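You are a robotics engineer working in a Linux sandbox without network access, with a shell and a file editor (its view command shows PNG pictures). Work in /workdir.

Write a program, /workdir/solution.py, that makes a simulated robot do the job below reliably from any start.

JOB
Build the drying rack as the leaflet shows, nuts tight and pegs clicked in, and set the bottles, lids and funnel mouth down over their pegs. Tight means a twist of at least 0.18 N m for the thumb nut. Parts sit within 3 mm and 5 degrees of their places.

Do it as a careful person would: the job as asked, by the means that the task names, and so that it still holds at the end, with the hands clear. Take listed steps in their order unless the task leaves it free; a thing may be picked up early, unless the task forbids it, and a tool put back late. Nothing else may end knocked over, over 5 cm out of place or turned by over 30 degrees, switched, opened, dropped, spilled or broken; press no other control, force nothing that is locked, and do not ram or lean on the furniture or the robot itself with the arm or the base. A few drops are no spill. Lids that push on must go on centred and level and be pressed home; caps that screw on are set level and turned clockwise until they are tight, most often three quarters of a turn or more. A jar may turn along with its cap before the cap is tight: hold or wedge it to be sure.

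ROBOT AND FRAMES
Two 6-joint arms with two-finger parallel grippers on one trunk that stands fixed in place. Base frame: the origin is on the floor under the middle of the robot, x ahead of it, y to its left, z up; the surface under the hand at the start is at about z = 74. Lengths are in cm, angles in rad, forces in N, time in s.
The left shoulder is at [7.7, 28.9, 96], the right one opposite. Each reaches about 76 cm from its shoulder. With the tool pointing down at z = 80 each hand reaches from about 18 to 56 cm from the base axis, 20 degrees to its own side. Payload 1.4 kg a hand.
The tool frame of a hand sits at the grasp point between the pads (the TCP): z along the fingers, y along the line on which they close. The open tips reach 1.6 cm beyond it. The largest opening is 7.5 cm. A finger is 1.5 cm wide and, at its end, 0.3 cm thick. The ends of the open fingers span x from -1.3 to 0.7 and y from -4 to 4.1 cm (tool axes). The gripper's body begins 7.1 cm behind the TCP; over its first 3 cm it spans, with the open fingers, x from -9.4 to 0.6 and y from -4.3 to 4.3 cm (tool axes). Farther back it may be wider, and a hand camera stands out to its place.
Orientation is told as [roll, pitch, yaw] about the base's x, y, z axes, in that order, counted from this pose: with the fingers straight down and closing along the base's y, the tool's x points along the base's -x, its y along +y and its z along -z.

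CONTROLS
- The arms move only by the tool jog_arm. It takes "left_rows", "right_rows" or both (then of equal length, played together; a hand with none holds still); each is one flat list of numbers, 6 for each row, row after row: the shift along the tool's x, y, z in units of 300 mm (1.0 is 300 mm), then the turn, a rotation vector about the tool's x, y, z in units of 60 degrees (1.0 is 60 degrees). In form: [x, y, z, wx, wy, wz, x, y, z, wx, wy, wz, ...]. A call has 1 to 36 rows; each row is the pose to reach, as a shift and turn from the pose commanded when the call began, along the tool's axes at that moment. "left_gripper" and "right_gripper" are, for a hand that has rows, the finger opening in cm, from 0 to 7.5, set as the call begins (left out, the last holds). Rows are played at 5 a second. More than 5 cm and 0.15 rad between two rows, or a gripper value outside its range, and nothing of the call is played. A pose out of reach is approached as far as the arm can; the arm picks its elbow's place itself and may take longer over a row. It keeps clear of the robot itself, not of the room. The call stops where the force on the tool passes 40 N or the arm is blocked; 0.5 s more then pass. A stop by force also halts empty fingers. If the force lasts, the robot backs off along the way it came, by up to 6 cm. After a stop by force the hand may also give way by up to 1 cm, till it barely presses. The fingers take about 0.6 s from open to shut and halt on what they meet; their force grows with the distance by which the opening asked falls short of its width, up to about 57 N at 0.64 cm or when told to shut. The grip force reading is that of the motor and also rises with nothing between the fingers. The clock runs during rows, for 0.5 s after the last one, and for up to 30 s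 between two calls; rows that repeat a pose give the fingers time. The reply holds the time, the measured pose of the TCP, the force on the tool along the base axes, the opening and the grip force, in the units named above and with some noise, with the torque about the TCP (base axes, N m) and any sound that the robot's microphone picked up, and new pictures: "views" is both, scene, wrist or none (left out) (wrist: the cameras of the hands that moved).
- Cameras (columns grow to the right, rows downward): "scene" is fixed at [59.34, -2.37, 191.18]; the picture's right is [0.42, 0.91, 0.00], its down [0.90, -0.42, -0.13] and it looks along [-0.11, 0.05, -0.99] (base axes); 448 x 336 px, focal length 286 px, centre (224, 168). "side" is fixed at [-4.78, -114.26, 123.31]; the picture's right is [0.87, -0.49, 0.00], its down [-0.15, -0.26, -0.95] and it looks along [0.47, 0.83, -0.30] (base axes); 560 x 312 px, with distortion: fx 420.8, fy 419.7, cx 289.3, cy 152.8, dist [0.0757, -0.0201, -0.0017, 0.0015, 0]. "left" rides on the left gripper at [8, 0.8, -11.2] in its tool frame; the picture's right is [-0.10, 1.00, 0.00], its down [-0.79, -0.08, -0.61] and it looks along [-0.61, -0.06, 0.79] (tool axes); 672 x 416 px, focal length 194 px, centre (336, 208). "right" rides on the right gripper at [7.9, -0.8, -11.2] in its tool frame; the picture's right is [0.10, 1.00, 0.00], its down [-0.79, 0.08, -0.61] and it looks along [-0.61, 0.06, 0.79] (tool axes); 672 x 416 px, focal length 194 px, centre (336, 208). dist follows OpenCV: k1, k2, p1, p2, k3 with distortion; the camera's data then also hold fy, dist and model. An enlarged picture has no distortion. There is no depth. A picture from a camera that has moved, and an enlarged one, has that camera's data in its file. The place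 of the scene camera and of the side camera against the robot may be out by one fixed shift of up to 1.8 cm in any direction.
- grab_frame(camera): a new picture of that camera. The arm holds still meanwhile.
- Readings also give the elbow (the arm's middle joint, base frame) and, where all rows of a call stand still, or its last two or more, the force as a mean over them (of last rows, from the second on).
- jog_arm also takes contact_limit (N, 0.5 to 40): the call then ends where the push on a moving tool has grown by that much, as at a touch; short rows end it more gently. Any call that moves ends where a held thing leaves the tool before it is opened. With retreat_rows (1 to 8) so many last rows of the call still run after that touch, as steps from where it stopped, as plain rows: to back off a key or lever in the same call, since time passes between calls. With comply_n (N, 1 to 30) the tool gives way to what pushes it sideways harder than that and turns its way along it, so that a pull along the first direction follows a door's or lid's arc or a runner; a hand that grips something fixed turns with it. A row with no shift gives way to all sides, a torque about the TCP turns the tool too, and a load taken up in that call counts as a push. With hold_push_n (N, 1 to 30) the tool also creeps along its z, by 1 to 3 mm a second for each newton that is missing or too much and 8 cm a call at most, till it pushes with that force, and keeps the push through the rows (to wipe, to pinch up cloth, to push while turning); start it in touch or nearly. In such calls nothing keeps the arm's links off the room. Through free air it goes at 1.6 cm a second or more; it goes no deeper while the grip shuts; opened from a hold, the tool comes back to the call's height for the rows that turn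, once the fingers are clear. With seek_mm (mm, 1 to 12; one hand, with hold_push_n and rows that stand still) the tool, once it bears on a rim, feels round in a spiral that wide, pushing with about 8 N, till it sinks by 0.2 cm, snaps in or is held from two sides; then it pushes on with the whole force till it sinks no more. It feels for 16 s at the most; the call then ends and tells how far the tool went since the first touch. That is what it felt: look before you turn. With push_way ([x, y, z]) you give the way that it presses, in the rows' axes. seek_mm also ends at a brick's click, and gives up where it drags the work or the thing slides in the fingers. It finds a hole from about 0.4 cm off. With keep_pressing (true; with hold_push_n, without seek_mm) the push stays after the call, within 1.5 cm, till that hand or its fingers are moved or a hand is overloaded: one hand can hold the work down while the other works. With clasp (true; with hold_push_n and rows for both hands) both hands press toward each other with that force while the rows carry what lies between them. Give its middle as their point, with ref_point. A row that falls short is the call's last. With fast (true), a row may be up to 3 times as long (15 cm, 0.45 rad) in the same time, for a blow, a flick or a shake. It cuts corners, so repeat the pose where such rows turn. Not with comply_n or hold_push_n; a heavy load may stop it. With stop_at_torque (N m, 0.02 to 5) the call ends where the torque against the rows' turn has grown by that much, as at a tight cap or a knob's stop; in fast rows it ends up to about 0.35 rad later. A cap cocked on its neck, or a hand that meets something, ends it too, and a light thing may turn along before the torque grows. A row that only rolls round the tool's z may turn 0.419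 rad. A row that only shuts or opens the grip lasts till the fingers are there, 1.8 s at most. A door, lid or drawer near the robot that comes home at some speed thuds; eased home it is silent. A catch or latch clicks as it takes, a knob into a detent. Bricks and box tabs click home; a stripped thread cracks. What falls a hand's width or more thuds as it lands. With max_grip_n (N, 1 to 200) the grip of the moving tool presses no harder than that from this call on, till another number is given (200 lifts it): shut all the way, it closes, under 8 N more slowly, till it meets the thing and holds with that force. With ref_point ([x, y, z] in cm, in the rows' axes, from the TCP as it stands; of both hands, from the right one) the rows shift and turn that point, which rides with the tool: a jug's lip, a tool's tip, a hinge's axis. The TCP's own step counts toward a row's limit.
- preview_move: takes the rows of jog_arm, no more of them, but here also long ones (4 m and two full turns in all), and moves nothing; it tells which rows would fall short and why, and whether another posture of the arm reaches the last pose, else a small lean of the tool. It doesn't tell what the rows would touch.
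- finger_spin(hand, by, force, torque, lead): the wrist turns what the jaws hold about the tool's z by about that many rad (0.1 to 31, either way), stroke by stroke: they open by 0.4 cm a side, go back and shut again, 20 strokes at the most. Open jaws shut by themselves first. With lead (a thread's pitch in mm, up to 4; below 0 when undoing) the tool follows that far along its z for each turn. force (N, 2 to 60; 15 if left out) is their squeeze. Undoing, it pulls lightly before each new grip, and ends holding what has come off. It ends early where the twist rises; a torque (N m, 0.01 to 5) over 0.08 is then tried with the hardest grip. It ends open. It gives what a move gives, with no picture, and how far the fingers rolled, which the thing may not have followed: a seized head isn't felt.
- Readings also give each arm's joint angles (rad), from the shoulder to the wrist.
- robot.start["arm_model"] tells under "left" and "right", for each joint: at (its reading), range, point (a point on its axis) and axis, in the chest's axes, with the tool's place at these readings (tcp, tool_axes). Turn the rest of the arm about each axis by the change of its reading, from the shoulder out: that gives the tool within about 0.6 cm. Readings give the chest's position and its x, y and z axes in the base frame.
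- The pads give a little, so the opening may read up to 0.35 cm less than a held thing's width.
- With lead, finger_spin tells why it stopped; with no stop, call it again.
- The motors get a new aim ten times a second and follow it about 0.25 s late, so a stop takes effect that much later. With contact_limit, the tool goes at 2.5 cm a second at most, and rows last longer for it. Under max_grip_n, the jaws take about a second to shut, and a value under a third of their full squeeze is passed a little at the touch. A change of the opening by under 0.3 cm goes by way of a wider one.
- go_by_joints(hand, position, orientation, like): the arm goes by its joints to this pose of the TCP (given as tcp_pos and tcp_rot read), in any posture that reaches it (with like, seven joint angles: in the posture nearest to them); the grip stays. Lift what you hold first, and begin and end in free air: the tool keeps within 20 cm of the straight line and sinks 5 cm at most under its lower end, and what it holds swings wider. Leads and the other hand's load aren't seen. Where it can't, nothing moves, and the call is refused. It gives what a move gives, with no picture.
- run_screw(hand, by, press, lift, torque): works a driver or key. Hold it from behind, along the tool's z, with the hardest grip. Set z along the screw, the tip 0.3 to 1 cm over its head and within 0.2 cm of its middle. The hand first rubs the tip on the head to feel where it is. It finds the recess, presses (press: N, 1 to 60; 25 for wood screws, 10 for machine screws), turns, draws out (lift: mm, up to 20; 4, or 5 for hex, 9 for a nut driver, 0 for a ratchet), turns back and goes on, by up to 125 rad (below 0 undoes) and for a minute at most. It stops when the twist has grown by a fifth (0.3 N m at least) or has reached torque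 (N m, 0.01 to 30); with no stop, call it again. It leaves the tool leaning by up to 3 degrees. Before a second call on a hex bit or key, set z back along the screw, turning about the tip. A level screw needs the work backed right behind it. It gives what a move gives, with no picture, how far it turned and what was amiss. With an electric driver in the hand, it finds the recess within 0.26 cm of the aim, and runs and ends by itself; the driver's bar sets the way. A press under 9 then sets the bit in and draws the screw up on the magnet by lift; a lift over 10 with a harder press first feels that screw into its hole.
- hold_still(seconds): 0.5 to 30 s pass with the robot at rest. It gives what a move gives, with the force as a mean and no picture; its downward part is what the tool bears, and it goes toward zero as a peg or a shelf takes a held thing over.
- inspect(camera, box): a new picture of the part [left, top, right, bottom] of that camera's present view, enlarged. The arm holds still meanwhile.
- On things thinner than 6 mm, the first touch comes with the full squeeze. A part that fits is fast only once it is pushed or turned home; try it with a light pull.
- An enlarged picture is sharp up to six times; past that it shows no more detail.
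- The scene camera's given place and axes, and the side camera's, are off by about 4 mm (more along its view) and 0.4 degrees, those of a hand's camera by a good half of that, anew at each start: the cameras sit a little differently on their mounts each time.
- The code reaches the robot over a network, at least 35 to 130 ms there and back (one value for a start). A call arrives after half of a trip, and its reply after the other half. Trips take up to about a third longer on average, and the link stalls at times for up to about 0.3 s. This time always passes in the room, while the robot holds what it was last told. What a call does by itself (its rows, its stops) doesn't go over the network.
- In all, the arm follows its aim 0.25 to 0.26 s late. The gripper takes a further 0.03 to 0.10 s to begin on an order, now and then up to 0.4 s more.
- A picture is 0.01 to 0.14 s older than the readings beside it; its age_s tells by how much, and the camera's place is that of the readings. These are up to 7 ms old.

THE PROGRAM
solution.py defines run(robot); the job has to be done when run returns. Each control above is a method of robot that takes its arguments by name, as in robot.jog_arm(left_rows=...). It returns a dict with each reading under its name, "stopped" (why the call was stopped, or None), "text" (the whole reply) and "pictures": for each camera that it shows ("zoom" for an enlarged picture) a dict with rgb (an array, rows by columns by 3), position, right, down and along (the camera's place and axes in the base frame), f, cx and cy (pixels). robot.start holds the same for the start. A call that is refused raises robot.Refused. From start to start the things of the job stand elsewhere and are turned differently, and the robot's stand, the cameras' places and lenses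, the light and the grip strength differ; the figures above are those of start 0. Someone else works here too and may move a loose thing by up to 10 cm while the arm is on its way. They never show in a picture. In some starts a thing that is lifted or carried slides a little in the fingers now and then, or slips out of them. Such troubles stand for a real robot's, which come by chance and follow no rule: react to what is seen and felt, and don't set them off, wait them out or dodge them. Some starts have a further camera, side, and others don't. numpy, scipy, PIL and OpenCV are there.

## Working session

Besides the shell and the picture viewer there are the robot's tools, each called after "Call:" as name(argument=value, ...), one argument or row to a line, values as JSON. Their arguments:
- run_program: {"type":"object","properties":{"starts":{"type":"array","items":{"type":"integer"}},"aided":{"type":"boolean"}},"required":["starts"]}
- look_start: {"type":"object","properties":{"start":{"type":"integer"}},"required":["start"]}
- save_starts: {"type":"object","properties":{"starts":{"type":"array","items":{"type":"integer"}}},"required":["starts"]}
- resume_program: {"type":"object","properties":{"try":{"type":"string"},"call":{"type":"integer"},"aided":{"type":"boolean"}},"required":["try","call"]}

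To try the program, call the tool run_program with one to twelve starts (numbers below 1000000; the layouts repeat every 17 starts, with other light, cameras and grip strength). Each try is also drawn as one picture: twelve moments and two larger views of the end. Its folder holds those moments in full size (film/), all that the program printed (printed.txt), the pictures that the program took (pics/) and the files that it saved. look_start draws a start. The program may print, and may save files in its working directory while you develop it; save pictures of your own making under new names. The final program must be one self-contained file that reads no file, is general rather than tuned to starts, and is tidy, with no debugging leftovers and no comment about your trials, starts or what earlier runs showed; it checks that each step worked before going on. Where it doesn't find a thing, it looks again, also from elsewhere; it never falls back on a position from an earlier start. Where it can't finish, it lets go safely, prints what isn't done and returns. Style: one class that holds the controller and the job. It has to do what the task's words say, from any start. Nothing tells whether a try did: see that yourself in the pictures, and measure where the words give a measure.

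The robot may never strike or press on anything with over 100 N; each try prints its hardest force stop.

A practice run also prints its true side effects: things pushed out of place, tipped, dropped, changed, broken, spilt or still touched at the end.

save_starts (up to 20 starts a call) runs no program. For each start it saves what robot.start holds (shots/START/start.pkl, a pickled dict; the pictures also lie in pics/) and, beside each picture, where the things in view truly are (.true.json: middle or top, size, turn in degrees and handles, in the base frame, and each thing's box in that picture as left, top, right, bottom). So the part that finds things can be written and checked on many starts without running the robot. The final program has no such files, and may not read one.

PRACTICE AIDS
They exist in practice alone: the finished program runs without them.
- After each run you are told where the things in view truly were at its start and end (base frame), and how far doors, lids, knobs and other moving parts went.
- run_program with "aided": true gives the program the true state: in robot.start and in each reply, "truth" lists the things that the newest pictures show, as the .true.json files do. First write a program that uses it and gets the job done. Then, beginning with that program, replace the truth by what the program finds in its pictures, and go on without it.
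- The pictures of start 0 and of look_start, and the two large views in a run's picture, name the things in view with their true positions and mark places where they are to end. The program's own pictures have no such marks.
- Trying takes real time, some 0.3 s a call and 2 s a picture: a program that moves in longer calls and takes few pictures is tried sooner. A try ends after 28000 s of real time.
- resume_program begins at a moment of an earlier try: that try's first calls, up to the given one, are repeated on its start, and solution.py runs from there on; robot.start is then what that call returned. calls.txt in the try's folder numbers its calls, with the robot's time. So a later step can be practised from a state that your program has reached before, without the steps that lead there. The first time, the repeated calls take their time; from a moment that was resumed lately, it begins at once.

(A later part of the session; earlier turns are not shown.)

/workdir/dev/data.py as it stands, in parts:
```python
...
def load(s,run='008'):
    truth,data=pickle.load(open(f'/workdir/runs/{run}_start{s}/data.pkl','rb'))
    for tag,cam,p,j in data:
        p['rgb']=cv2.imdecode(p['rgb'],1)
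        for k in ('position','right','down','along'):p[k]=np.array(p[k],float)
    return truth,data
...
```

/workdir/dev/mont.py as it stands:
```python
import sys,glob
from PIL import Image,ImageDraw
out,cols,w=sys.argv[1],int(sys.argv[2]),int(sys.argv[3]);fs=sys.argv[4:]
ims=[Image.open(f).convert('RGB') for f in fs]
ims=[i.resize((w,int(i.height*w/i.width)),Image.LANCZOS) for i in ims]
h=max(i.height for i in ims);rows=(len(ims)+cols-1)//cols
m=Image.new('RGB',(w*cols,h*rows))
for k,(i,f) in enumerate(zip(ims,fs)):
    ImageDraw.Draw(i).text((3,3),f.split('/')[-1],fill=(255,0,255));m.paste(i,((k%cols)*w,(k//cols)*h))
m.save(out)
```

```bash
cd /workdir; cat src/70_hand*
```

```text
    # ------------------------------------------------------------------ measuring from close by

    def close_up(self, arm, thing, margin, more=()):
        """An enlarged picture of a thing, with a margin round it and more points in it."""
        points = np.vstack([carry(thing.pose, SHAPES[thing.kind].corners[::5])] + list(more))
        return self.look(arm, (points[:, None] + margin * np.vstack([np.eye(3), -np.eye(3)])).reshape(-1, 3))

    @staticmethod
    def refit(thing, pose):
        """Gives a thing a new pose, which for a round part leaves its spin about its axis as it was."""
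        between = pose[:3, :3].T @ thing.pose[:3, :3]
        spin = np.arctan2(between[1, 0] - between[0, 1], between[0, 0] + between[1, 1])
        thing.pose = pose if thing.kind == "deck" else pose @ level(0, 0, 0, spin)

    def floor_under(self, thing, point):
        return point[2] - self.headroom(frame(point), np.zeros((1, 3)), self.relief(thing, thing.pose), (0,))[0]

    def examine(self, arm, thing, shift):
        """Measures a resting part from close by. Tells whether it is about where it was thought to be."""
        view = self.close_up(arm, thing, 1.0 + 2 * shift)
        if thing.kind == "deck":
            fit = self.locate(thing, thing.pose, spread(shift, 0.005, 0.15, 0.02), [view], 5)
        else:
            fit = self.locate(thing, thing.pose, spread(shift, 0.07, 0.2), [view], 5, 0.015, 0.6)
            if fit.pose[2, 2] > np.cos(7 * DEG):
                middle = carry(fit.pose, BULGES[thing.kind] * UP)
                floor = self.floor_under(thing, middle)
                guess = level(middle[0], middle[1], floor if abs(floor - fit.pose[2, 3]) < 0.45 else fit.pose[2, 3])
                upright = self.locate(thing, guess, spread(0.2, 0.004, 0.1), [view], 4, 0.015, 0.6)
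                fit = upright if upright.score > fit.score - 0.05 else fit
        self.show(view, thing, fit, "examine")
        if self.merit(fit) < CLOSE[thing.kind]:
            return False
        self.refit(thing, fit.pose)
        return True

    def grips(self, arm):
        """Whether the fingers still have the part between them."""
        return arm.gap > arm.held.width - 0.55

    def gauge(self, arm, view=None):
        """Measures how the held part sits in the fingers."""
        thing, tool = arm.held, self.tool(arm)
        if not self.grips(arm):
            raise Mishap(f"the {thing.kind} slipped out")
        thing.pose = tool @ thing.grip
        view = view or self.close_up(arm, thing, 1.2)
        axes = np.kron(np.eye(2), tool[:3, :3])
        for slip in (1, 4):
            doubt = np.diag(np.square([0.12 * slip, 0.08, 0.12 * slip, 0.02, 0.035 * slip, 0.02]))
            fit = self.locate(thing, thing.pose, swung(axes @ doubt @ axes.T, tool, thing.pose), [view], 5, 0.015, 0.6)
            self.show(view, thing, fit, "gauge")
            if self.merit(fit) > CLOSE[thing.kind]:
                self.refit(thing, fit.pose)
                thing.grip = invert(tool) @ thing.pose
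                return

    def sight_rack(self, views):
        """Moves the rack and all that is on it to where a hand's camera sees it from its present posture."""
        deck = self.deck
        guess = level(*deck.pose[:2, 3], TABLE + DECK_HEIGHT, yaw_of(deck.pose))
        for shift, yaw in ((0.3, 0.01), (1.5, 0.08)):
            doubt = swung(spread(0.2, 0.01), views[0].eye, guess) + spread(shift, 0, 0, yaw)
            fit = self.locate(deck, guess, doubt, views, 5)
            self.show(views[-1], deck, fit, "rack")
            if self.merit(fit) > 0.35:
                self.move_rack(fit.pose @ invert(deck.pose))
                return
        raise Mishap("the rack is not where it was")

    def survey_part(self, arm, thing, place):
        """Measures a part on the rack, and gives how far it is from a place: aside, above and leaning."""
        views = [self.look(arm), self.close_up(arm, thing, 1.8)]
        self.sight_rack(views)
        fit = self.locate(thing, thing.pose, spread(0.15, 0.03, 0.2), views[1:], 5, 0.015, 0.6)
        self.show(views[1], thing, fit, "check")
        if self.merit(fit) < CLOSE[thing.kind]:
            raise Mishap(f"the {thing.kind} is not where it was put")
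        self.refit(thing, fit.pose)
        miss = invert(self.deck.pose @ place) @ thing.pose
        self.log("sits", thing.kind, miss[:3, 3], np.degrees(miss[:2, 2]))
        return np.linalg.norm(miss[:2, 3]), miss[2, 3], np.arccos(min(miss[2, 2], 1))

    # ------------------------------------------------------------------ taking and putting

    def carried_points(self, arm):
        """Points on a hand and on what it holds, in the tool's frame."""
        points = [BODY_POINTS, self.both_fingers(np.vstack([TIP_POINTS[::3], ROOT_POINTS]), max(arm.gap, 4))]
        if arm.held is not None:
            points += [carry(arm.held.grip, skin(piece, 2.0)) for piece in SHAPES[arm.held.kind].pieces]
        return np.vstack(points)

    def travel(self, arm, goal, grip=None):
        """Goes up, across over everything and down to a pose of the tool."""
        relief, points = {2.0: np.maximum(self.relief(arm.held)[2.0], TABLE + 6.5)}, self.carried_points(arm)
        ends, columns, ways = (self.tool(arm), goal), [], []
        for pose in ends:
            joints, room = self.joints_for(arm, frame(np.arange(0, 25, 1.5)[:, None] * UP) @ pose)
            columns.append(joints[:max(1, np.argmin(np.r_[room, -1] > 0.01))])
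        for lift, fold in itertools.product((-99, 0, 3, 6, 9, 12, 16, 21), (0.0, 0.5, 1.0)):
            top = min(pose[2, 3] for pose in ends) + lift
            up, down = (joints[:1 + max(0, int((top - pose[2, 3]) / 1.5))] for joints, pose in zip(columns, ends))
            shares = np.linspace(0, 1, 25)[1:-1, None]
            across = up[-1] + shares * (down[-1] - up[-1])
            across[:, 1:4] += fold * np.sin(np.pi * shares) * (PARKED - across)[:, 1:4]
            spare = self.headroom(self.tool(arm, across), points, relief, (2.0,))[0].min()
            ways.append((min(spare, 2.0), -len(ways), np.vstack([up[1:], across, down[::-1]])))
            if spare >= 2.0:
                break
        spare, _, path = max(ways, key=lambda way: way[:2])
        self.log("travel", arm.name, len(ways), round(spare, 1), np.degrees(path[-1]).round())
        self.follow(arm, path, grip=grip, rest=4)

    def park(self, arm):
        joints = PARKED * [SIDE[arm.name], 1, 1, 1, 1, 1]
        if np.abs(arm.joints - joints).max() > 0.1:
            self.travel(arm, self.tool(arm, joints))

    def reach_in(self, arm, goal, grip=None):
        """Travels to a pose once the other arm is out of the way."""
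        self.park(next(other for other in self.arms.values() if other is not arm))
        self.travel(arm, goal, grip)

    def rise(self, arm, height):
        """Goes straight up into free air."""
        self.slide(arm, raised(self.tool(arm), height), 6.0, rest=2)
        if arm.adrift:
            self.anchor(arm)

    @staticmethod
    def height_over(thing, tool):
        """How far the hand must rise from this pose for its fingertips to be above a thing."""
        top = carry(thing.pose, SHAPES[thing.kind].corners)[:, 2].max()
        return max(3.0, top + 1.5 - carry(tool, TIP_POINTS)[:, 2].min())

    @staticmethod
    def holding(arm, pose):
        """The tool's pose that puts the held part at pose."""
        return pose @ invert(arm.held.grip)

    def pick(self, move):
        """Takes a part up, unless it lies so far off that the move must be planned anew."""
        thing, arm = move.thing, move.arm
        thing.pose = move.start
        over = self.height_over(thing, thing.pose @ move.grasp)
        self.reach_in(arm, raised(thing.pose @ move.grasp, over), move.width + move.play)
        if not self.examine(arm, thing, 0.35):
            self.empty_places.append((thing.kind, thing.pose[:3, 3]))
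            raise Mishap(f"the {thing.kind} is not where it was")
        relief = self.relief(thing, thing.pose)
        planned, found = self.strain(arm, np.array([move.start, thing.pose]) @ move.grasp, np.full(2, move.width), relief, move.play, 3.5)
        if found > planned + 0.7 or np.linalg.norm((thing.pose - move.start)[:3, 3]) > 1.2:
            return
        self.slide(arm, raised(thing.pose @ move.grasp, over - 0.7))
        self.slide(arm, raised(thing.pose @ move.grasp, 0.5), 6.0, rest=2)
        self.examine(arm, thing, 0.1)
        self.settle(arm, thing.pose @ move.grasp)
        self.log("at grasp", difference(thing.pose @ move.grasp, self.tool(arm)) * [1, 1, 1, 57, 57, 57])
        if np.linalg.norm((thing.pose @ move.grasp - self.tool(arm))[:3, 3]) > 0.45:
            raise Mishap(f"the hand is kept off the {thing.kind}")
        self.fingers(arm, move.width + 0.2)
        thing.grip, thing.width = invert(self.tool(arm)) @ thing.pose, move.width
        thing.home, thing.returns = thing.pose, 0
        self.fingers(arm, 0.0)
        self.log("shut", arm.gap, move.width)
        if abs(arm.gap - move.width + 0.1) > 0.45:
            self.fingers(arm, move.width + move.play)
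            raise Mishap(f"the fingers missed the {thing.kind}")
        arm.held = thing
        self.rise(arm, 3.5)
        self.gauge(arm)

    def relax(self, arm):
        """Takes the push off the hand where it is."""
        arm.lean = np.zeros(6)
        self.follow(arm, [arm.joints], learn=0.0)

    def release(self, arm):
        """Opens the fingers and goes straight up till they are clear of the part."""
        thing = arm.held
        self.relax(arm)
        thing.pose, arm.held = self.tool(arm) @ thing.grip, None
        self.fingers(arm, thing.width + NARROW)
        self.rise(arm, self.height_over(thing, self.tool(arm)))

    def set_down(self, arm, pose):
        """Lowers the held part the last bit onto what is under it, and lets it go."""
        thing = arm.held
        self.settle(arm, self.holding(arm, raised(pose, 0.45)), 0.1)
        self.slide(arm, self.holding(arm, raised(pose, -0.1)), 2.0, push=(thing.grip[:3, 3], 0, 1.2), rest=1)
        self.log("set down", difference(self.tool(arm) @ thing.grip, pose) * [1, 1, 1, 57, 57, 57])
        self.release(arm)

    def put_down(self, arm, pose):
        """Puts the held part on the table."""
        thing = arm.held
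        self.travel(arm, self.holding(arm, raised(pose, 3.0)))
        self.gauge(arm)
        self.set_down(arm, pose)
        thing.pose = pose

    def fetch(self, kind, goal):
        """Takes up a part so that it can go to a goal, gripping it anew on the way if need be.

        Gives the arm that holds it, and the goal with the spin that suits this arm.
        """
        for _ in range(9):
            holder = next((arm for arm in self.arms.values() if arm.held), None)
            loose = [thing for thing in self.things if thing.kind == kind and thing.state == "loose"]
            loose = [thing for thing in loose if np.linalg.norm(thing.pose[:3, 3] - goal[:3, 3]) < 3] or loose
            move = self.choose([holder.held] if holder else loose, goal, holder) if loose else None
            if move is None:
                raise Mishap(f"no {kind} was found within reach")
            self.log("move", kind, move.arm.name, round(move.cost, 1), "final" if move.final else move.end[:3, 2:].T,
                     move.thing.pose[:3, 3], move.grasp[:3, 2:].T)
            if holder is None:
                self.tried.append(move)
                self.pick(move)
            elif move.final:
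                return holder, move.end
            else:
                self.put_down(holder, move.end)
        raise Mishap(f"the {kind} could not be gripped well")

    def line_up(self, arm, place, heights):
        """Lowers the held part over a place in the deck's frame, measuring both at each height. Gives the goal."""
        thing = arm.held
        for height in heights:
            self.slide(arm, self.holding(arm, raised(self.deck.pose @ place, height)), 6.0, rest=3)
            thing.pose = self.tool(arm) @ thing.grip
            views = [self.look(arm), self.close_up(arm, thing, 1.5, [(self.deck.pose @ place)[:3, 3]])]
            self.gauge(arm, views[1])
            self.sight_rack(views)
            self.log("miss", height, difference(raised(self.deck.pose @ place, height), thing.pose) * [1, 1, 1, 57, 57, 57])
        return self.deck.pose @ place

    def tap_in(self, arm, goal, entry, sunk, force=7.0):
        """Moves the held part round in widening circles on the rim of its place, tapping it down, till it sinks in."""
        thing, pose = arm.held, raised(goal, entry)
        ends = np.array(STUD_HOLES if thing.kind == "deck" else [(0, 0, 0)])
        for count, radius in enumerate((0.08, 0.18, 0.28, 0.2, 0.38, 0.48)):
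            offsets = np.vstack([np.zeros((0 if count else 4, 3)), circle(12 if radius < 0.2 else 18) * radius])
            pushes = np.r_[np.resize([-2.0, force], len(offsets)), force, force]
            commands = self.joints_for(arm, self.holding(arm, frame(np.r_[offsets, offsets[[-1, -1]]]) @ pose))[0] + arm.bias
            self.play(arm, commands + pushes[:, None] * self.torques(arm, commands[0], thing.grip[:3, 3]) / STIFFNESS)
            arm.lean = np.zeros(6)
            thing.pose = self.tool(arm) @ thing.grip
            self.log("tapped", radius, difference(thing.pose, goal) * [1, 1, 1, 57, 57, 57])
            if (carry(thing.pose, ends) - carry(goal, ends))[:, 2].max() < sunk:
                return True
        return False
```

```bash
cd /workdir; cat src/80_job* src/99_run*; cat dev/dbg.py dev/off.py dev/fitshape.py dev/build.sh dev/brief.sh dev/py
```

```text
    # ------------------------------------------------------------------ the steps of the job

    def bring(self, kind, place, height):
        """Brings a part to a height over a place in the deck's frame. Gives its arm, and the place as it is spun."""
        arm, goal = self.fetch(kind, self.deck.pose @ place)
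        self.travel(arm, self.holding(arm, raised(goal, height)))
        return arm, invert(self.deck.pose) @ goal

    def mount_deck(self):
        """Lays the deck on the pan's studs, its row of four holes away from the robot."""
        def seat():
            return raised(self.pan.pose, DECK_HEIGHT) @ level(0, 0, 0, np.pi * (self.pan.pose[0, 1] < 0))

        arm, _ = self.fetch("deck", seat())
        deck = arm.held
        self.travel(arm, self.holding(arm, raised(seat(), 5.0)))
        self.gauge(arm)
        self.settle(arm, self.holding(arm, raised(seat(), 2.9)))
        self.gauge(arm)
        if not self.tap_in(arm, seat(), 2.4, 1.95, 9.0):
            raise Mishap("the deck did not find its studs")
        deck.home = seat()
        for height in (1.2, 0.0):
            self.slide(arm, self.holding(arm, raised(seat(), height)), 3.0, push=(deck.grip[:3, 3], 3, 3))
        self.release(arm)
        deck.pose, deck.state = seat(), "placed"
        self.sight_rack([self.look(arm)])
        self.log("deck at", deck.pose[:3, 3], np.degrees(yaw_of(deck.pose)), np.degrees(deck.pose[2, :2]))
        return deck

    def start_nut(self, place):
        """Sets a thumb nut on a stud."""
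        arm, place = self.bring("nut", place, 4.5)
        nut = arm.held
        if not any(self.tap_in(arm, self.line_up(arm, place, heights), 1.2, 0.87) for heights in ((3.0, 1.7), (1.9,))):
            raise Mishap("the nut did not find its stud")
        nut.home = self.deck.pose @ place
        self.release(arm)
        if self.survey_part(arm, nut, place)[0] > 0.35:
            raise Mishap("the nut does not sit on its stud")
        nut.state, nut.turned = "started", 0.0
        return nut

    def widest_stroke(self, nut, goal):
        """The arm and the grasp that can turn a nut farthest, with the nut's first and last spin."""
        relief, strokes = self.relief(nut), []
        grasps, widths, tilts, drawbacks = self.grasps("nut")
        for arm in self.arms.values():
            costs, poses = self.stances(arm, "nut", goal, grasps, widths, relief, NARROW, 48)
            for grasp, drawback, row in zip(grasps, drawbacks, np.roll(costs, 24, 1)):
                edges = np.flatnonzero(np.diff(np.r_[0, row < 2.2, 0])).reshape(-1, 2)
                strokes += [Record(arm=arm, grasp=grasp, first=yaw_of(poses[end - 25]), span=(end - 1 - begin) * 7.5 * DEG,
                                   drawback=drawback + row[begin:end].mean()) for begin, end in edges]
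        if not strokes:
            raise Mishap("the nut is out of reach")
        return max(strokes, key=lambda stroke: stroke.span - stroke.drawback)

    def tighten(self, nut, place):
        """Screws a nut down stroke by stroke, till it resists the turn with well over the twist that is asked for."""
        stroke = self.widest_stroke(nut, self.deck.pose @ place)
        arm, unseen = stroke.arm, np.inf
        self.log("stroke", arm.name, np.degrees(stroke.span), stroke.grasp[:3, 2:].T)

        def tools(angles, lift=0.0):
            centre = (self.deck.pose @ place)[:3, 3] + (max(NUT_REST - PITCH * nut.turned / (2 * np.pi), 0) + lift) * UP
            return frame(centre, turn(np.multiply.outer(stroke.first - angles, UP))) @ stroke.grasp

        def twist(angles, **options):
            return self.follow(arm, self.joints_for(arm, tools(angles))[0], push=([0, 0, 1], 2.0, 2.0), **options)

        angles = np.linspace(0, stroke.span, 25)
        while nut.turned < 75:
            if unseen > 9:
                self.reach_in(arm, tools(0.0, 3.0), nut.width + 1.6)
                self.sight_rack([self.look(arm), self.close_up(arm, nut, 4.0)])
                self.slide(arm, tools(0.0, 1.0))
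                unseen = 0.0
            self.settle(arm, tools(0.0), 0.12, 2)
            self.fingers(arm, 0.0)
            if abs(arm.gap - nut.width) > 0.5:
                nut.state = "loose"
                raise Mishap("the nut is not on its stud")
            whole, angle = twist(angles[1:], stop_at_torque=0.35), stroke.span
            if not whole:
                angle = (0.3 - difference(self.tool(arm), tools(0.0))[5]) % (2 * np.pi) - 0.3
                for further in np.arange(1, 5) * 6 * DEG:
                    twist(np.array([angle + further]), rest=2)
                    self.log("twist", np.degrees([angle, further]), arm.moment)
                    if not 0.2 < arm.moment[2] < TIGHT:
                        break
            tight = not whole and arm.moment[2] >= TIGHT
            nut.turned, unseen = nut.turned + max(angle, 0.5), unseen + (angle if whole else np.inf)
            self.log("stroked", whole, arm.gap, np.degrees(nut.turned), arm.moment, arm.force)
            self.relax(arm)
            self.fingers(arm, nut.width + 1.6)
            if unseen > 9:
                self.rise(arm, 3.0)
            else:
                self.follow(arm, self.joints_for(arm, tools(angles[-2::-1]))[0], rest=1)
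            if tight:
                return
        raise Failed("a nut does not get tight")

    def fit_nut(self, place):
        nut = next((thing for thing in self.things if thing.state == "started"), None) or self.start_nut(place)
        self.tighten(nut, place)
        nut.pose = self.deck.pose @ place
        return nut

    def fit_peg(self, kind, place):
        """Sets a peg in a hole and presses it till it clicks."""
        arm, place = self.bring(kind, place, 4.5)
        peg, self.heard = arm.held, ""
        if not any(self.tap_in(arm, self.line_up(arm, place, heights), 1.0, 0.6, 6.0) for heights in ((3.0, 1.5), (1.7,))):
            raise Mishap("the peg did not find its hole")
        peg.home = self.deck.pose @ place
        for force in (13, 19, 26):
            if "snap" not in self.heard:
                self.slide(arm, self.holding(arm, self.deck.pose @ place), 2.0, push=(peg.grip[:3, 3], 6, force), rest=2)
                self.log("pressed", force, difference(self.tool(arm) @ peg.grip, self.deck.pose @ place) * [1, 1, 1, 57, 57, 57], self.heard)
        self.release(arm)
        peg.pose = self.deck.pose @ place
        if "snap" not in self.heard and self.survey_part(arm, peg, place)[1] > 0.15:
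            raise Mishap("the peg did not click")
        return peg

    def fit_cover(self, kind, place):
        """Sets a bottle, a lid or the funnel mouth down over a peg."""
        arm, place = self.bring(kind, place, COVERS[kind] + 2.5)
        cover = arm.held
        self.set_down(arm, self.line_up(arm, place, (COVERS[kind] + 1.2, 1.2)))
        aside, above, lean = self.survey_part(arm, cover, place)
        if aside > 0.25 or above > 0.3 or lean > 4 * DEG:
            raise Mishap(f"the {kind} does not sit right")
        return cover

    def install(self, step):
        """Does one step of the leaflet."""
        kind, hole = STEPS[step]
        place = frame(np.array(hole) - ("peg" in kind) * UP)
        if kind == "deck":
            thing = self.mount_deck()
        elif kind == "nut":
            thing = self.fit_nut(place)
        elif kind in COVERS:
            thing = self.fit_cover(kind, place)
        else:
            thing = self.fit_peg(kind, place)
        thing.state, self.done[step], self.shunned = "placed", thing, []

    def open_steps(self):
        return [step for step in range(len(STEPS)) if step not in self.done or self.done[step].state != "placed"]

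    def clear_hands(self):
        """Puts back what a hand still holds, and takes both hands away from the table."""
        for arm in self.arms.values():
            if arm.held is not None and not self.grips(arm):
                arm.held = None
            thing = arm.held
            if thing is not None:
                thing.returns += 1
                if thing.returns > 2 or np.linalg.norm((self.tool(arm) @ thing.grip - thing.home)[:3, 3]) < 1.2:
                    self.release(arm)
                else:
                    self.rise(arm, 3.0)
                    self.put_down(arm, thing.home)
            elif self.tool(arm)[2, 3] < TABLE + 14:
                self.fingers(arm, arm.gap + NARROW)
                self.rise(arm, 4.0)
        for arm in self.arms.values():
            self.park(arm)

    def work(self):
        """Does the job. After a mishap it clears its hands, looks everything over and goes on from there."""
        mishaps, unsure = Counter(), False
        try:
            while True:
                step = min(self.open_steps(), default=None)
                try:
                    if unsure:
                        self.clear_hands()
                        self.take_stock()
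                        unsure = False
                    elif self.deck is None:
                        self.survey()
                    elif step is not None:
                        self.log("STEP", step, STEPS[step][0])
                        self.install(step)
                        self.save(str(step))
                    else:
                        break
                except Mishap as mishap:
                    self.log("MISHAP", mishap)
                    mishaps[step], unsure = mishaps[step] + 1, True
                    self.shunned += self.tried[-1:]
                    if mishaps[step] > 7:
                        raise Failed(mishap) from mishap
        except (Failed, self.robot.Refused) as error:
            print(f"Stopped: {error}. Not done:", ", ".join(STEPS[step][0] for step in self.open_steps()))
        for _ in range(4):
            with suppress(Mishap, self.robot.Refused):
                self.clear_hands()
                break


def run(robot):
    DryingRack(robot).work()


import sys,pickle,time,traceback,os
np.set_printoptions(precision=2,suppress=True,linewidth=200)
class Counting:
    def __init__(s,r): s.r=r;s.n=0;s.start=r.start;s.Refused=r.Refused
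    def __getattr__(s,k):
        f=getattr(s.r,k)
        def g(**a):
            s.n+=1;return f(**a)
        return g
class Dev(DryingRack):
    shown=0
    def log(s,*w):
        print(f"[{s.reply.get('time_s',0):.0f}s #{s.robot.n}]",*[round(float(x),3) if isinstance(x,(float,np.floating)) else ' '.join(str(x).split()) for x in w],file=s.out,flush=True)
    def show(s,view,thing,fit,tag):
        s.shown+=1;old=thing.pose
        s.log(f'  ({s.shown})',tag,thing.kind,'score',round(fit.score,2),fit.points,'moved',difference(fit.pose,old)*[1,1,1,57,57,57] if old is not None else '')
        im=view.rgb.copy();P=s.outline(SHAPES[thing.kind],fit.pose,view)[0];P=P[~s.covered(view,P,thing)]
        for u in s.project(view,P)[0]: cv2.circle(im,tuple(np.rint((u-.5)*16).astype(int)),14,(255,0,255),-1,cv2.LINE_AA,4)
        cv2.putText(im,f'{s.shown} {tag} {fit.score:.2f}',(4,18),0,.6,(255,255,0),2)
        os.makedirs('dbg',exist_ok=True);cv2.imwrite(f'dbg/{s.shown:03d}.jpg',im[...,::-1])
        d=lambda x:{k:v for k,v in vars(x).items() if k not in('arm','rgb','hands')}
        pickle.dump(dict(view=d(view),rgb=cv2.imencode('.png',view.rgb)[1],hands=[p for _,p in view.hands],arm=view.arm and view.arm.name,kind=thing.kind,tag=tag,guess=old,pose=fit.pose,score=fit.score,things=[(t.kind,t.pose) for t in s.things if t is not thing]),open(f'dbg/{s.shown:03d}.pkl','wb'))
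    def save(s,name):
        views=s.__dict__.pop('views',None)
        if views:
            for v in views: v.rgb=cv2.imencode('.png',v.rgb)[1]
            pickle.dump((s.arms,s.scene_error,s.things,views),open(name+'.pkl','wb'))
        pickle.dump({k:v for k,v in vars(s).items() if k not in('robot','out','reply','grasp_sets')},open(f'state_{name}.pkl','wb'));s.log('SAVED',name,'call',s.robot.n)
def start(robot,state=None):
    robot=Counting(robot)
    if state:
        s=Dev.__new__(Dev);s.__dict__.update(pickle.load(open(state,'rb')));s.robot=robot;s.grasp_sets={};s.reply=robot.start;s.heard='';[s.__dict__.setdefault(k,v) for k,v in dict(empty_places=[],tried=[],shunned=[],done={},rounds=1).items()];[a.__dict__.setdefault('adrift',False) for a in s.arms.values()];s.deck=next(t for t in s.things if t.kind=='deck')
    else: s=Dev(robot)
    s.out=open('out.txt','w');return s
def steps(s): s.work()
def run(robot):
    s=None
    try: s=begin(robot);steps(s)
    except Exception: traceback.print_exc(file=s.out if s else sys.stdout)
    if s: s.log('END');s.out.close()
def begin(robot): return start(robot)
def resume(robot,*paths):
    # picks the saved state whose joints match the robot's
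    def miss(p):
        A=pickle.load(open('/workdir/runs/'+p+'.pkl','rb'))['arms']
        return sum(np.linalg.norm(DryingRack.joint_frames(n,a.joints)[-1][:3,3]-robot.start.get(n+'_tcp_pos',0)) for n,a in A.items())
    return start(robot,'/workdir/runs/'+min(paths,key=miss)+'.pkl')
# offline helpers
import sys,importlib,pickle,time
sys.path.insert(0,'/workdir/dev')
import numpy as np,cv2
from sol import *
import sol,data
np.set_printoptions(precision=2,suppress=True,linewidth=200)
KIND={'drip pan':'pan','peg deck':'deck','wide-mouth bottle':'bottle','deep lid':'lid','small funnel':'funnel','thumb nut':'nut','long peg':'long peg','short peg':'short peg'}
class Fake:
    Refused=Exception
    def __init__(s,start): s.start=pickle.load(open(f'/workdir/shots/{start%17}/start.pkl','rb'))
def rack(start,run='008'):
    s=DryingRack(Fake(start));truth,d=data.load(start,run);views=[]
    for tag,cam,p,j in d:
        a=s.arms.get(cam)
        if a: a.joints,a.play,a.gap=j
        v=s.keep(p,a);v.tag=tag;v.cam=cam;views.append(v)
    return s,truth,views
def tpose(t):
    k=KIND[t['name']];c=np.array(t['centre'],float)
    if k=='pan': return level(c[0],c[1],74,t['yaw']*DEG)
    if k=='deck': return level(c[0],c[1],c[2]-.4,t['yaw']*DEG)
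    if k=='bottle': return along(c+[4.4,0,0],[-1,0,0])
    return level(c[0],c[1],c[2]-SHAPES[k].length/2)
def sig(*a): return np.diag(np.square(np.array(a,float))+1e-8)
def draw(s,view,items,scale=1,crop=None):
    im=view.rgb.copy()
    if scale!=1: im=cv2.resize(im,None,fx=scale,fy=scale,interpolation=cv2.INTER_CUBIC)
    allp=[]
    for th,pose in items:
        P=s.outline(SHAPES[th.kind],pose,view)[0];P=P[~s.covered(view,P,th)]
        for u in s.project(view,P)[0]:
            allp.append(u*scale);cv2.circle(im,tuple(np.rint((u*scale-.5)*16).astype(int)),12,(255,0,255),-1,cv2.LINE_AA,4)
    if crop and allp:
        c=(np.min(allp,0)+np.max(allp,0))/2;h=max(np.ptp(allp,axis=0).max()/2*1.25,20)
        im=cv2.resize(cv2.getRectSubPix(im,(int(2*h),int(2*h)),tuple(c)),(crop,crop),interpolation=cv2.INTER_AREA)
    return im
def stations(V): return [V[:9]]+[V[i:i+3] for i in range(9,len(V),3)]
def calib(s,V,log=False):
    St=stations(V)
    for k in LANDMARK_HEIGHTS:
        t=s.find_landmark(k,St[0])
        if t: s.things.append(t)
        elif log: print('not found',k)
    for sh,sp in ((1,2.5*DEG),(.3,.4*DEG)):
        S=[]
        for st in St: S+=s.sight_landmarks(st,*((sh,sp) if st[0].arm else (.3,.003)))
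        m=s.calibrate(S)
        for v in V: v.eye=s.eye(v)
    return S,m
def cal(st):
    s,truth,V=rack(st);s.scene_error,A,s.things=pickle.load(open(f'/workdir/dev/cal/{st}.pkl','rb'))
    for a,x in zip(s.arms.values(),A): a.offsets,a.base,a.mount=x
    for v in V: v.eye=s.eye(v)
    T={t['name']:t for t in truth};s.fix=s.things[0].pose@invert(tpose(T['drip pan']))
    return s,truth,V
ALL=(0,1,2,3,5,6,8,10,12,13,15,16)
def dbg(path):
    d=pickle.load(open('/workdir/runs/'+path+'.pkl','rb'));s=DryingRack(Fake(0))
    v=Record(**d['view']);v.rgb=cv2.imdecode(d['rgb'],1);v.arm=d['arm'] and s.arms[d['arm']]
    v.hands=list(zip([FINGER[0],FINGER[0],FINGER[1],FINGER[1],PALM,WRIST]*2,d['hands']))
    s.things=[Record(kind=k,pose=p) for k,p in d['things']];t=Record(kind=d['kind'],pose=d['guess']);s.things.append(t)
    return s,t,v,d
def state(path):
    s=DryingRack(Fake(0));s.__dict__.update(pickle.load(open('/workdir/runs/'+path,'rb')));return s
def survey(run):
    s=state(run+'/state_survey.pkl');s.arms,s.scene_error,s.things,V=pickle.load(open('/workdir/runs/'+run+'/survey.pkl','rb'))
    s.pan=s.things[1]
    for v in V: v.rgb=cv2.imdecode(v.rgb,1)
    return s,V
DryingRack.log=lambda s,*a:None
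DryingRack.show=lambda s,*a:None
from off import *
from scipy.spatial import cKDTree
LEN=[.8]
def measure(s,th,pose,v,d):
    r=s.locate(th,pose,d,[v],4,.015,LEN[0])
    if not r.points: return r,None,None
    p=r.probes[0];m=r.misses
    # measured edge pixel = final model pixel + miss
    step=difference(r.pose,r.last) if hasattr(r,'last') else 0
    q=s.probe(th,r.pose,v,d*1e-4,.012,LEN[0])
    if q is None: return r,None,None
    like=q.scores*np.exp(-.5*(q.places/2.5)**2);b=like.argmax(1);i=np.arange(len(b));w=like[i,b]
    px=q.pixels+q.normals*(q.places[i,b]*q.step)[:,None]
    return r,px[w>.25],q.normals[w>.25]
def resid(s,form,pose,v,px,nm):
    P,O,_=s.outline(form,pose,v,600)
    if len(form.holes):
        n=0
    u=s.project(v,P)[0];T=unit(s.project(v,P+1e-3*np.cross(O,unit(P-v.eye[:3,3])))[0]-u);mv=s.project(v,P+1e-3*O)[0]-u
    N=unit(mv-(mv*T).sum(1,keepdims=True)*T)
    i=cKDTree(np.c_[u,N*6]).query(np.c_[px,nm*6])[1]
    g=(mv*N).sum(1,keepdims=True)*1e3*O
    return ((px-u[i])*N[i]).sum(1),np.c_[g,np.cross(P-pose[:3,3],g)][i]
def fit(kind,make,p0,sp,items,iters=4,pd=None,verbose=True):
    """items: list of [s,view,pose,doubt,thing]"""
    p=np.array(p0,float);sp=np.array(sp,float)
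    for it in range(iters):
        SHAPES[kind]=make(*p);forms=[make(*(p+np.eye(len(p))[k]*.01)) for k in range(len(p))]
        H=np.diag(1/sp**2);g=(np.array(p0)-p)/sp**2;tot=[]
        for I in items:
            s,v,pose,d,th=I[:5]
            r,px,nm=measure(s,th,pose,v,d)
            if px is None or len(px)<15 or r.score<.3: continue
            if len(I)==5:I.append(None)
            I[5]=r
            e,J=resid(s,SHAPES[kind],r.pose,v,px,nm)
            A=np.array([(e-resid(s,f,r.pose,v,px,nm)[0])/.01 for f in forms]).T
            ok=(np.abs(A).max(1)<4*np.linalg.norm(J[:,:3],axis=1))
            w=ok/(1+(e/.6)**2)/1.0;tot+=list(e)
            Hp=J.T@(J*w[:,None])+np.linalg.inv(d);B=J.T@(A*w[:,None]);gp=J.T@(w*e)-np.linalg.inv(d)@difference(r.pose,pose)
            H+=A.T@(A*w[:,None])-B.T@np.linalg.solve(Hp,B);g+=A.T@(w*e)-B.T@np.linalg.solve(Hp,gp)
        p=p+np.linalg.solve(H,g)
        if verbose: print(kind,np.array2string(p,precision=3),'n',len(tot),'mad',round(1.48*np.median(np.abs(tot)),3),flush=True)
    print('   sd',np.array2string(np.sqrt(np.diag(np.linalg.inv(H))),precision=3))
    SHAPES[kind]=make(*p);return p
#!/bin/bash
# usage: build.sh [tail.py]  -> /workdir/solution.py ; always writes dev/sol.py (no tail)
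cd /workdir; cat src/[0-9]*.py > dev/sol.py
if [ -n "$1" ]; then if [ "$1" = final ]; then cp dev/sol.py solution.py; else cat dev/sol.py "$@" > solution.py; fi; fi
python3 -m py_compile dev/sol.py
#!/bin/bash
# brief.sh run  -> one line per step with mishaps/stops
cd /workdir/runs; for d in $1*; do echo "== $d $(tail -1 $d/out.txt | cut -c1-60) steps: $(grep -c 'SAVED [0-9]' $d/out.txt)"; awk '/\] STEP/{st=$4" "$5" "$6} /MISHAP|Error|Traceback/{print "   "st": "$0} /STOP/&&!/torque grew/{print "   "st": "$0}' $d/out.txt | cut -c1-${2:-190} | head -${3:-14}; cat $d/printed.txt | head -3; done
#!/bin/bash
cd /workdir/dev; OMP_NUM_THREADS=1 OPENBLAS_NUM_THREADS=1 PYTHONPATH=/workdir/dev:$PYTHONPATH python3 "$@"
```

```bash
cd /workdir; grep -n "STEP 10" -A45 runs/034_start13/out.txt | cut -c1-200 | head -70
```

```text
553:[1362s #782] STEP 10 funnel
554-[1362s #782] move funnel left 0.8 final [55.3 36.05 74.71] [[ 0.61 0. -0.79] [-0.32 0. 5.59]]
555-[1362s #782] travel right 2 2.0 [-66. -14. 20. 72. -0. 0.]
556-[1370s #784] travel left 1 2.0 [ 6. 30. 13. 7. 4. -3.]
557-[1374s #786] (90) examine funnel score 0.42 97 moved [-0.52 -0.02 0.55 -2.02 -0.57 -6.95]
558-[1378s #789] (91) examine funnel score 0.41 96 moved [-0. -0.03 -0.19 -0.07 0.03 -6.96]
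559-[1379s #790] at grasp [ 0.03 -0.07 -0.13 -0.11 0.02 -0.04]
560-[1381s #792] shut 1.48 1.14
561-[1384s #794] (92) gauge funnel score 0.55 87 moved [ 0.03 0.13 0.01 -0.25 0.46 0.22]
562-[1384s #794] move funnel left 0.1 final [54.63 36.14 78.48] [[ 0.62 0.01 -0.78] [-0.34 -0.07 5.73]]
563-[1384s #794] travel left 8 2.0 [-47. 46. -29. 31. 2. -5.]
564-[1390s #798] (93) gauge funnel score 0.63 87 moved [ 0.01 0.01 -0.01 0.36 0.02 -0.12]
565-[1390s #798] (94) rack deck score 0.61 48 moved [-0.27 -0.05 -0.07 0.26 0.15 0. ]
566-[1390s #798] miss 6.95 [-0.13 -0.24 -0.01 -0.43 -0.07 -0.03]
567-[1394s #801] (95) gauge funnel score 0.52 87 moved [-0.07 0.08 0.07 -0. 0.13 0.56]
568-[1394s #801] (96) rack deck score 0.69 39 moved [-0.05 -0.08 -0.02 0.05 0.05 0.09]
569-[1394s #801] miss 1.2 [ 0.3 -0.33 0.16 -0.51 -0.7 0.03]
570-[1399s #805] set down [-0.16 0.19 0.36 0.41 0.42 0.14]
571-[1403s #810] (97) rack deck score 0.61 46 moved [ 0.03 0.03 0.08 -0.01 -0.19 -0.04]
572-[1403s #810] (98) check funnel score 0.44 98 moved [ 0.03 -0.05 0.22 0.12 -2. -0.26]
573-[1403s #810] sits funnel [-0.29 -0. 0.73] [-0.31 -1.43]
574-[1403s #810] MISHAP the funnel does not sit right
575-[1407s #812] travel left 1 2.0 [ 66. -14. 20. 72. -0. -0.]
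576-[1438s #850] travel left 1 2.0 [ 66. -14. 20. 72. -0. -0.]
577-[1445s #853] unsteady [ 0.22 -0.04 0.03]
578-[1468s #881] travel right 1 2.0 [-66. -14. 20. 72. -0. -0.]
579-[1472s #882] again deck 0.256 [ 0.13 -0.14 -0.09 0. -0. 0. ]
580-[1472s #882] again block 0.546 [-0.02 -0. 0.06 -0. 0. -0. ]
581-[1472s #882] funnel True [34.5 6.25] [35.23 6.49 74.04] [ 0.01 -0. 1. ] 5 351 0.02 0.02
582-[1472s #882] funnel True [ 33.25 -40. ] [ 33.14 -39.87 73.79] [-0. -0. 1.] 5 419 0.01 0.01
583-[1472s #882] funnel True [ 32.5 -32.25] [ 32.1 -32.05 73.94] [-0. -0. 1.] 5 399 0.02 0.02
584-[1472s #882] funnel True [ 52.75 -78. ] [ 52.89 -77.97 74. ] [0. 0. 1.] 5 441 0.01 0.01
585-[1472s #882] funnel False [34.5 6.25] [34.35 5.26 77.03] [-0.5 0.81 -0.31] 5 424 0.04 0.0
586-[1472s #882] funnel False [ 33.25 -40. ] [ 34.99 -40.35 75.83] [-0.94 0.01 -0.34] 5 407 0.03 -0.01
587-[1472s #882] funnel False [ 32.5 -32.25] [ 31.69 -33.06 76.21] [ 0.85 0.48 -0.22] 5 476 0.03 -0.01
588-[1472s #882] funnel False [ 52.75 -78. ] [ 52.19 -76.56 75.96] [ 0.49 -0.81 -0.33] 5 331 0.01 -0.03
589-[1472s #882] funnel True [ 43.5 -31. ] [ 43.38 -31.35 76.08] [-0. -0. 1.] 5 387 0.0 0.0
590-[1472s #882] funnel False [ 43.5 -31. ] [ 43.96 -31.18 77.88] [-0.55 0.77 -0.33] 5 417 0.02 -0.02
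591-[1472s #882] lid True [62.5 49.5] [61.72 48.88 74.09] [0.01 0.01 1. ] 5 537 0.55 0.55
592-[1472s #882] lid True [44. 36.] [43.5 35.61 74.66] [-0.01 -0.02 1. ] 5 487 0.48 0.48
593-[1472s #882] lid True [30.25 6.25] [30.05 5.84 74.21] [-0.01 0.02 1. ] 5 550 0.52 0.52
594-[1472s #882] bottle True [ 47.5 -20.5] [ 52.32 -20.83 76.41] [-1. -0.03 -0.01] 5 367 0.01 0.01
595-[1472s #882] bottle True [ 31.25 -43.75] [ 35.51 -43.56 76.63] [-1. -0. -0.01] 5 396 0.41 0.41
596-[1472s #882] bottle True [ 31.75 -36. ] [ 35.49 -35.9 76.66] [-1. -0.01 -0.01] 5 381 0.41 0.41
597-[1472s #882] bottle True [ 31.5 -28.5] [ 35.4 -28.28 76.66] [-1. 0.01 0.01] 5 389 0.44 0.44
598-[1472s #882] SAVED stock5 call 882
599:[1472s #882] STEP 10 funnel
600-[1472s #882] MISHAP no funnel was found within reach
601-[1512s #919] travel left 1 2.0 [ 66. -14. 20. 72. -0. -0.]
602-[1543s #948] travel right 1 2.0 [-66. -14. 20. 72. -0. -0.]
603-[1548s #949] again deck 0.248 [-0.02 0.02 0.02 -0. 0. -0. ]
604-[1548s #949] MISHAP the deck was not found
605-[1604s #986] travel left 1 2.0 [ 66. -14. 20. 72. -0. -0.]
606-[1630s #1009] unsteady [ 0.1 -0.14 0. ]
607-[1635s #1017] travel right 1 2.0 [-66. -14. 20. 72. -0. -0.]
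608-[1639s #1018] again deck 0.222 [ 0.01 0.01 0.04 0. -0. -0. ]
609-[1639s #1018] MISHAP the deck was not found
610-[1695s #1055] travel left 1 2.0 [ 66. -14. 20. 72. -0. -0.]
611-[1724s #1084] travel right 1 2.0 [-66. -14. 20. 72. -0. -0.]
612-[1728s #1085] again deck 0.258 [ 0.01 0. -0.01 0. -0. 0. ]
613-[1728s #1085] again block 0.554 [-0. 0.01 0.01 -0. 0. -0. ]
614-[1728s #1085] funnel True [34.5 6.25] [35.06 6.45 74.62] [-0. 0. 1.] 5 376 0.02 0.02
615-[1728s #1085] funnel True [ 32.75 -40. ] [ 32.69 -39.3 74.55] [ 0. -0.01 1. ] 5 419 0.02 0.02
616-[1728s #1085] funnel True [ 32.75 -32.25] [ 32.15 -32.09 73.95] [-0. -0. 1.] 5 389 0.02 0.02
617-[1728s #1085] funnel True [ 53. -78.] [ 53.13 -78.17 74. ] [0. 0. 1.] 5 436 0.01 0.01
618-[1728s #1085] funnel False [34.5 6.25] [34.26 5.01 77. ] [-0.45 0.84 -0.29] 5 459 0.04 0.0
619-[1728s #1085] funnel False [ 32.75 -40. ] [ 33.7 -38.93 76.62] [-0.85 -0.45 -0.29] 5 466 0.03 -0.01
620-[1728s #1085] funnel False [ 32.75 -32.25] [ 31.79 -33.06 76.1 ] [ 0.84 0.48 -0.24] 5 464 0.04 -0.0
621-[1728s #1085] funnel False [ 53. -78.] [ 52.33 -76.63 75.98] [ 0.49 -0.81 -0.33] 5 330 0.01 -0.03
622-[1728s #1085] funnel True [ 43.5 -30.75] [ 43.42 -31.3 76.06] [-0. -0. 1.] 5 393 0.0 0.0
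```

```bash
cd /workdir; python3 dev/mont.py /tmp/m.png 3 500 runs/034_start13/dbg/09[0-8].jpg
```

```text
(no output)
```

View /tmp/m.png

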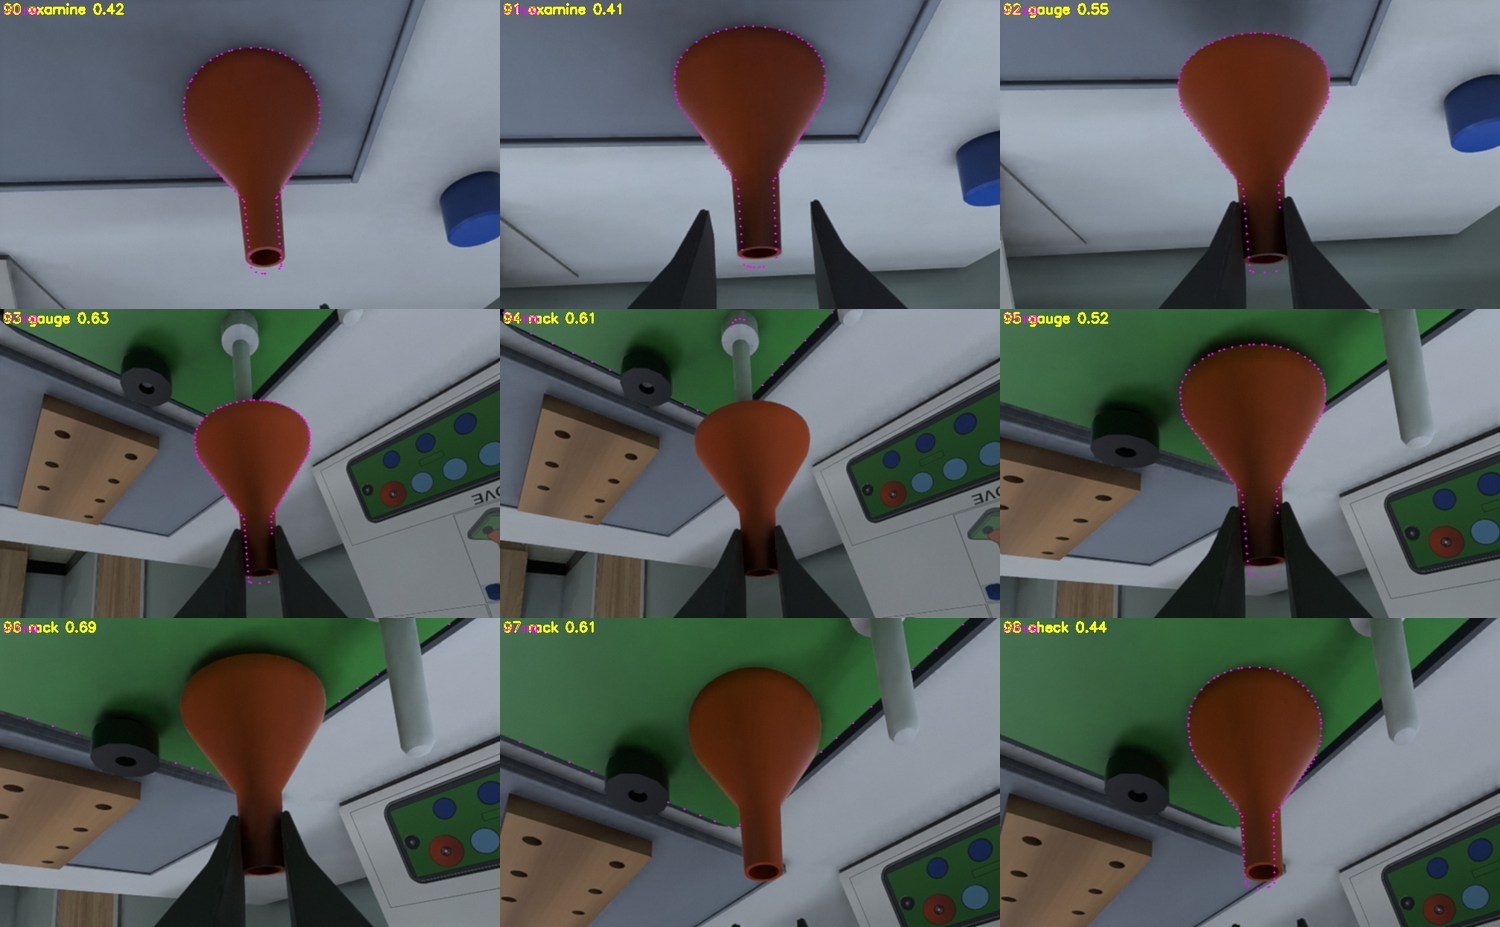

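```bash
cd /workdir; python3 - <<'E'
import json,glob,collections
S=collections.defaultdict(list)
for f in sorted(glob.glob('shots/*/pics/000_scene.true.json')):
    d=json.load(open(f))
    for t in (d if isinstance(d,list) else d.get('things',d)):
        S[t['name']].append(tuple(t['size']))
for k,v in S.items(): print(k,collections.Counter(v).most_common(6))
print(t)
E
grep -n "STEP 10" -A25 runs/034_start5/out.txt | cut -c1-200 | grep -v "True\|False" | head -40
```

```text
drip pan [((34.0, 15.6, 4.0), 17)]
peg deck [((31.6, 12.8, 3.2), 17)]
wide-mouth bottle [((4.2, 4.2, 8.8), 51)]
deep lid [((3.6, 3.6, 2.7), 51)]
small funnel [((5.6, 5.3, 6.6), 17)]
thumb nut [((2.8, 2.8, 1.6), 34)]
long peg [((1.9, 1.9, 6.9), 68)]
short peg [((1.9, 1.9, 3.3), 17)]
{'name': 'short peg', 'centre': [49.2, -42.9, 75.6], 'size': [1.9, 1.9, 3.3], 'yaw': 33.0, 'tilt': 0, 'foot_top_z': [74.0, 77.3], 'box': [360, 136, 366, 142]}
478:[1495s #916] STEP 10 funnel
479-[1495s #916] move funnel left 0.7 final [51.33 51.69 74.23] [[ 0.26 0. -0.97] [-0.29 0. 5.71]]
480-[1495s #916] travel right 3 2.0 [-66. -14. 20. 72. 0. -0.]
481-[1501s #917] travel left 1 2.0 [ 26. 50. -27. 47. -1. -1.]
482-[1506s #919] (105) examine funnel score 0.38 94 moved [ -0.34 -0.04 0.63 -1.93 0.85 -25.44]
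483-[1509s #922] (106) examine funnel score 0.38 96 moved [ -0.04 0.03 -0.13 -0.03 0.03 -25.47]
484-[1510s #923] at grasp [ 0.12 -0.11 -0.03 0. -0.26 -0.24]
485-[1512s #925] shut 1.5 1.14
486-[1513s #926] MISHAP the fingers missed the funnel
487-[1517s #928] travel left 1 2.0 [ 66. -14. 20. 72. 0. -0.]
488-[1548s #966] travel left 1 2.0 [ 66. -14. 20. 72. 0. -0.]
489-[1579s #995] travel right 1 2.0 [-66. -14. 20. 72. 0. -0.]
490-[1584s #996] again deck 0.303 [-0.01 -0.14 -0.01 -0. 0. -0. ]
491-[1584s #996] again block 0.548 [ 0. 0.02 -0.08 0. 0. 0. ]
499-[1584s #996] SAVED stock6 call 996
500:[1584s #996] STEP 10 funnel
501-[1584s #996] move funnel left 0.7 final [51.38 51.86 74.05] [[ 0.5 0. -0.87] [-0.32 0. 5.63]]
502-[1584s #996] travel left 1 2.0 [27. 38. -2. 20. -4. -1.]
503-[1601s #998] (107) examine funnel score 0.32 96 moved [-0.42 -0.02 0.19 1.92 4.02 -1.12]
504-[1601s #998] MISHAP the funnel is not where it was
505-[1604s #1000] travel left 1 2.0 [ 66. -14. 20. 72. 0. -0.]
506-[1635s #1038] travel left 1 2.0 [ 66. -14. 20. 72. 0. -0.]
507-[1665s #1067] travel right 1 2.0 [-66. -14. 20. 72. 0. -0.]
508-[1670s #1068] again deck 0.276 [-0. 0.01 0.01 -0. 0. -0. ]
509-[1670s #1068] again block 0.593 [ 0.01 -0.01 0.03 -0. -0. 0. ]
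--
533:[1670s #1068] STEP 10 funnel
534-[1670s #1068] move funnel left 0.8 final [51.3 51.87 74.16] [[ 0.75 0. -0.66] [-0.31 0. 4.86]]
535-[1670s #1068] travel left 2 2.0 [ 26. 30. 24. -18. -1. -0.]
536-[1696s #1070] (108) examine funnel score 0.46 95 moved [ -0.62 -0.14 0.25 -2.12 0.93 -25.63]
537-[1700s #1073] (109) examine funnel score 0.5 95 moved [ 0.03 -0.03 -0.14 -0.04 -0.04 -25.64]
538-[1701s #1074] at grasp [ 0.07 -0.02 0.12 -0.11 -0.15 -0.03]
539-[1704s #1076] shut 1.52 1.14
540-[1705s #1077] MISHAP the fingers missed the funnel
541-[1709s #1079] travel left 2 2.0 [ 66. -14. 20. 72. 0. -0.]
542-[1739s #1117] travel left 1 2.0 [ 66. -14. 20. 72. 0. -0.]
543-[1768s #1146] travel right 1 2.0 [-66. -14. 20. 72. 0. -0.]
544-[1772s #1147] again deck 0.305 [ 0. 0. 0.04 -0. 0. 0. ]
545-[1772s #1147] again block 0.647 [-0. -0.01 0.07 -0. 0. 0. ]
--
```

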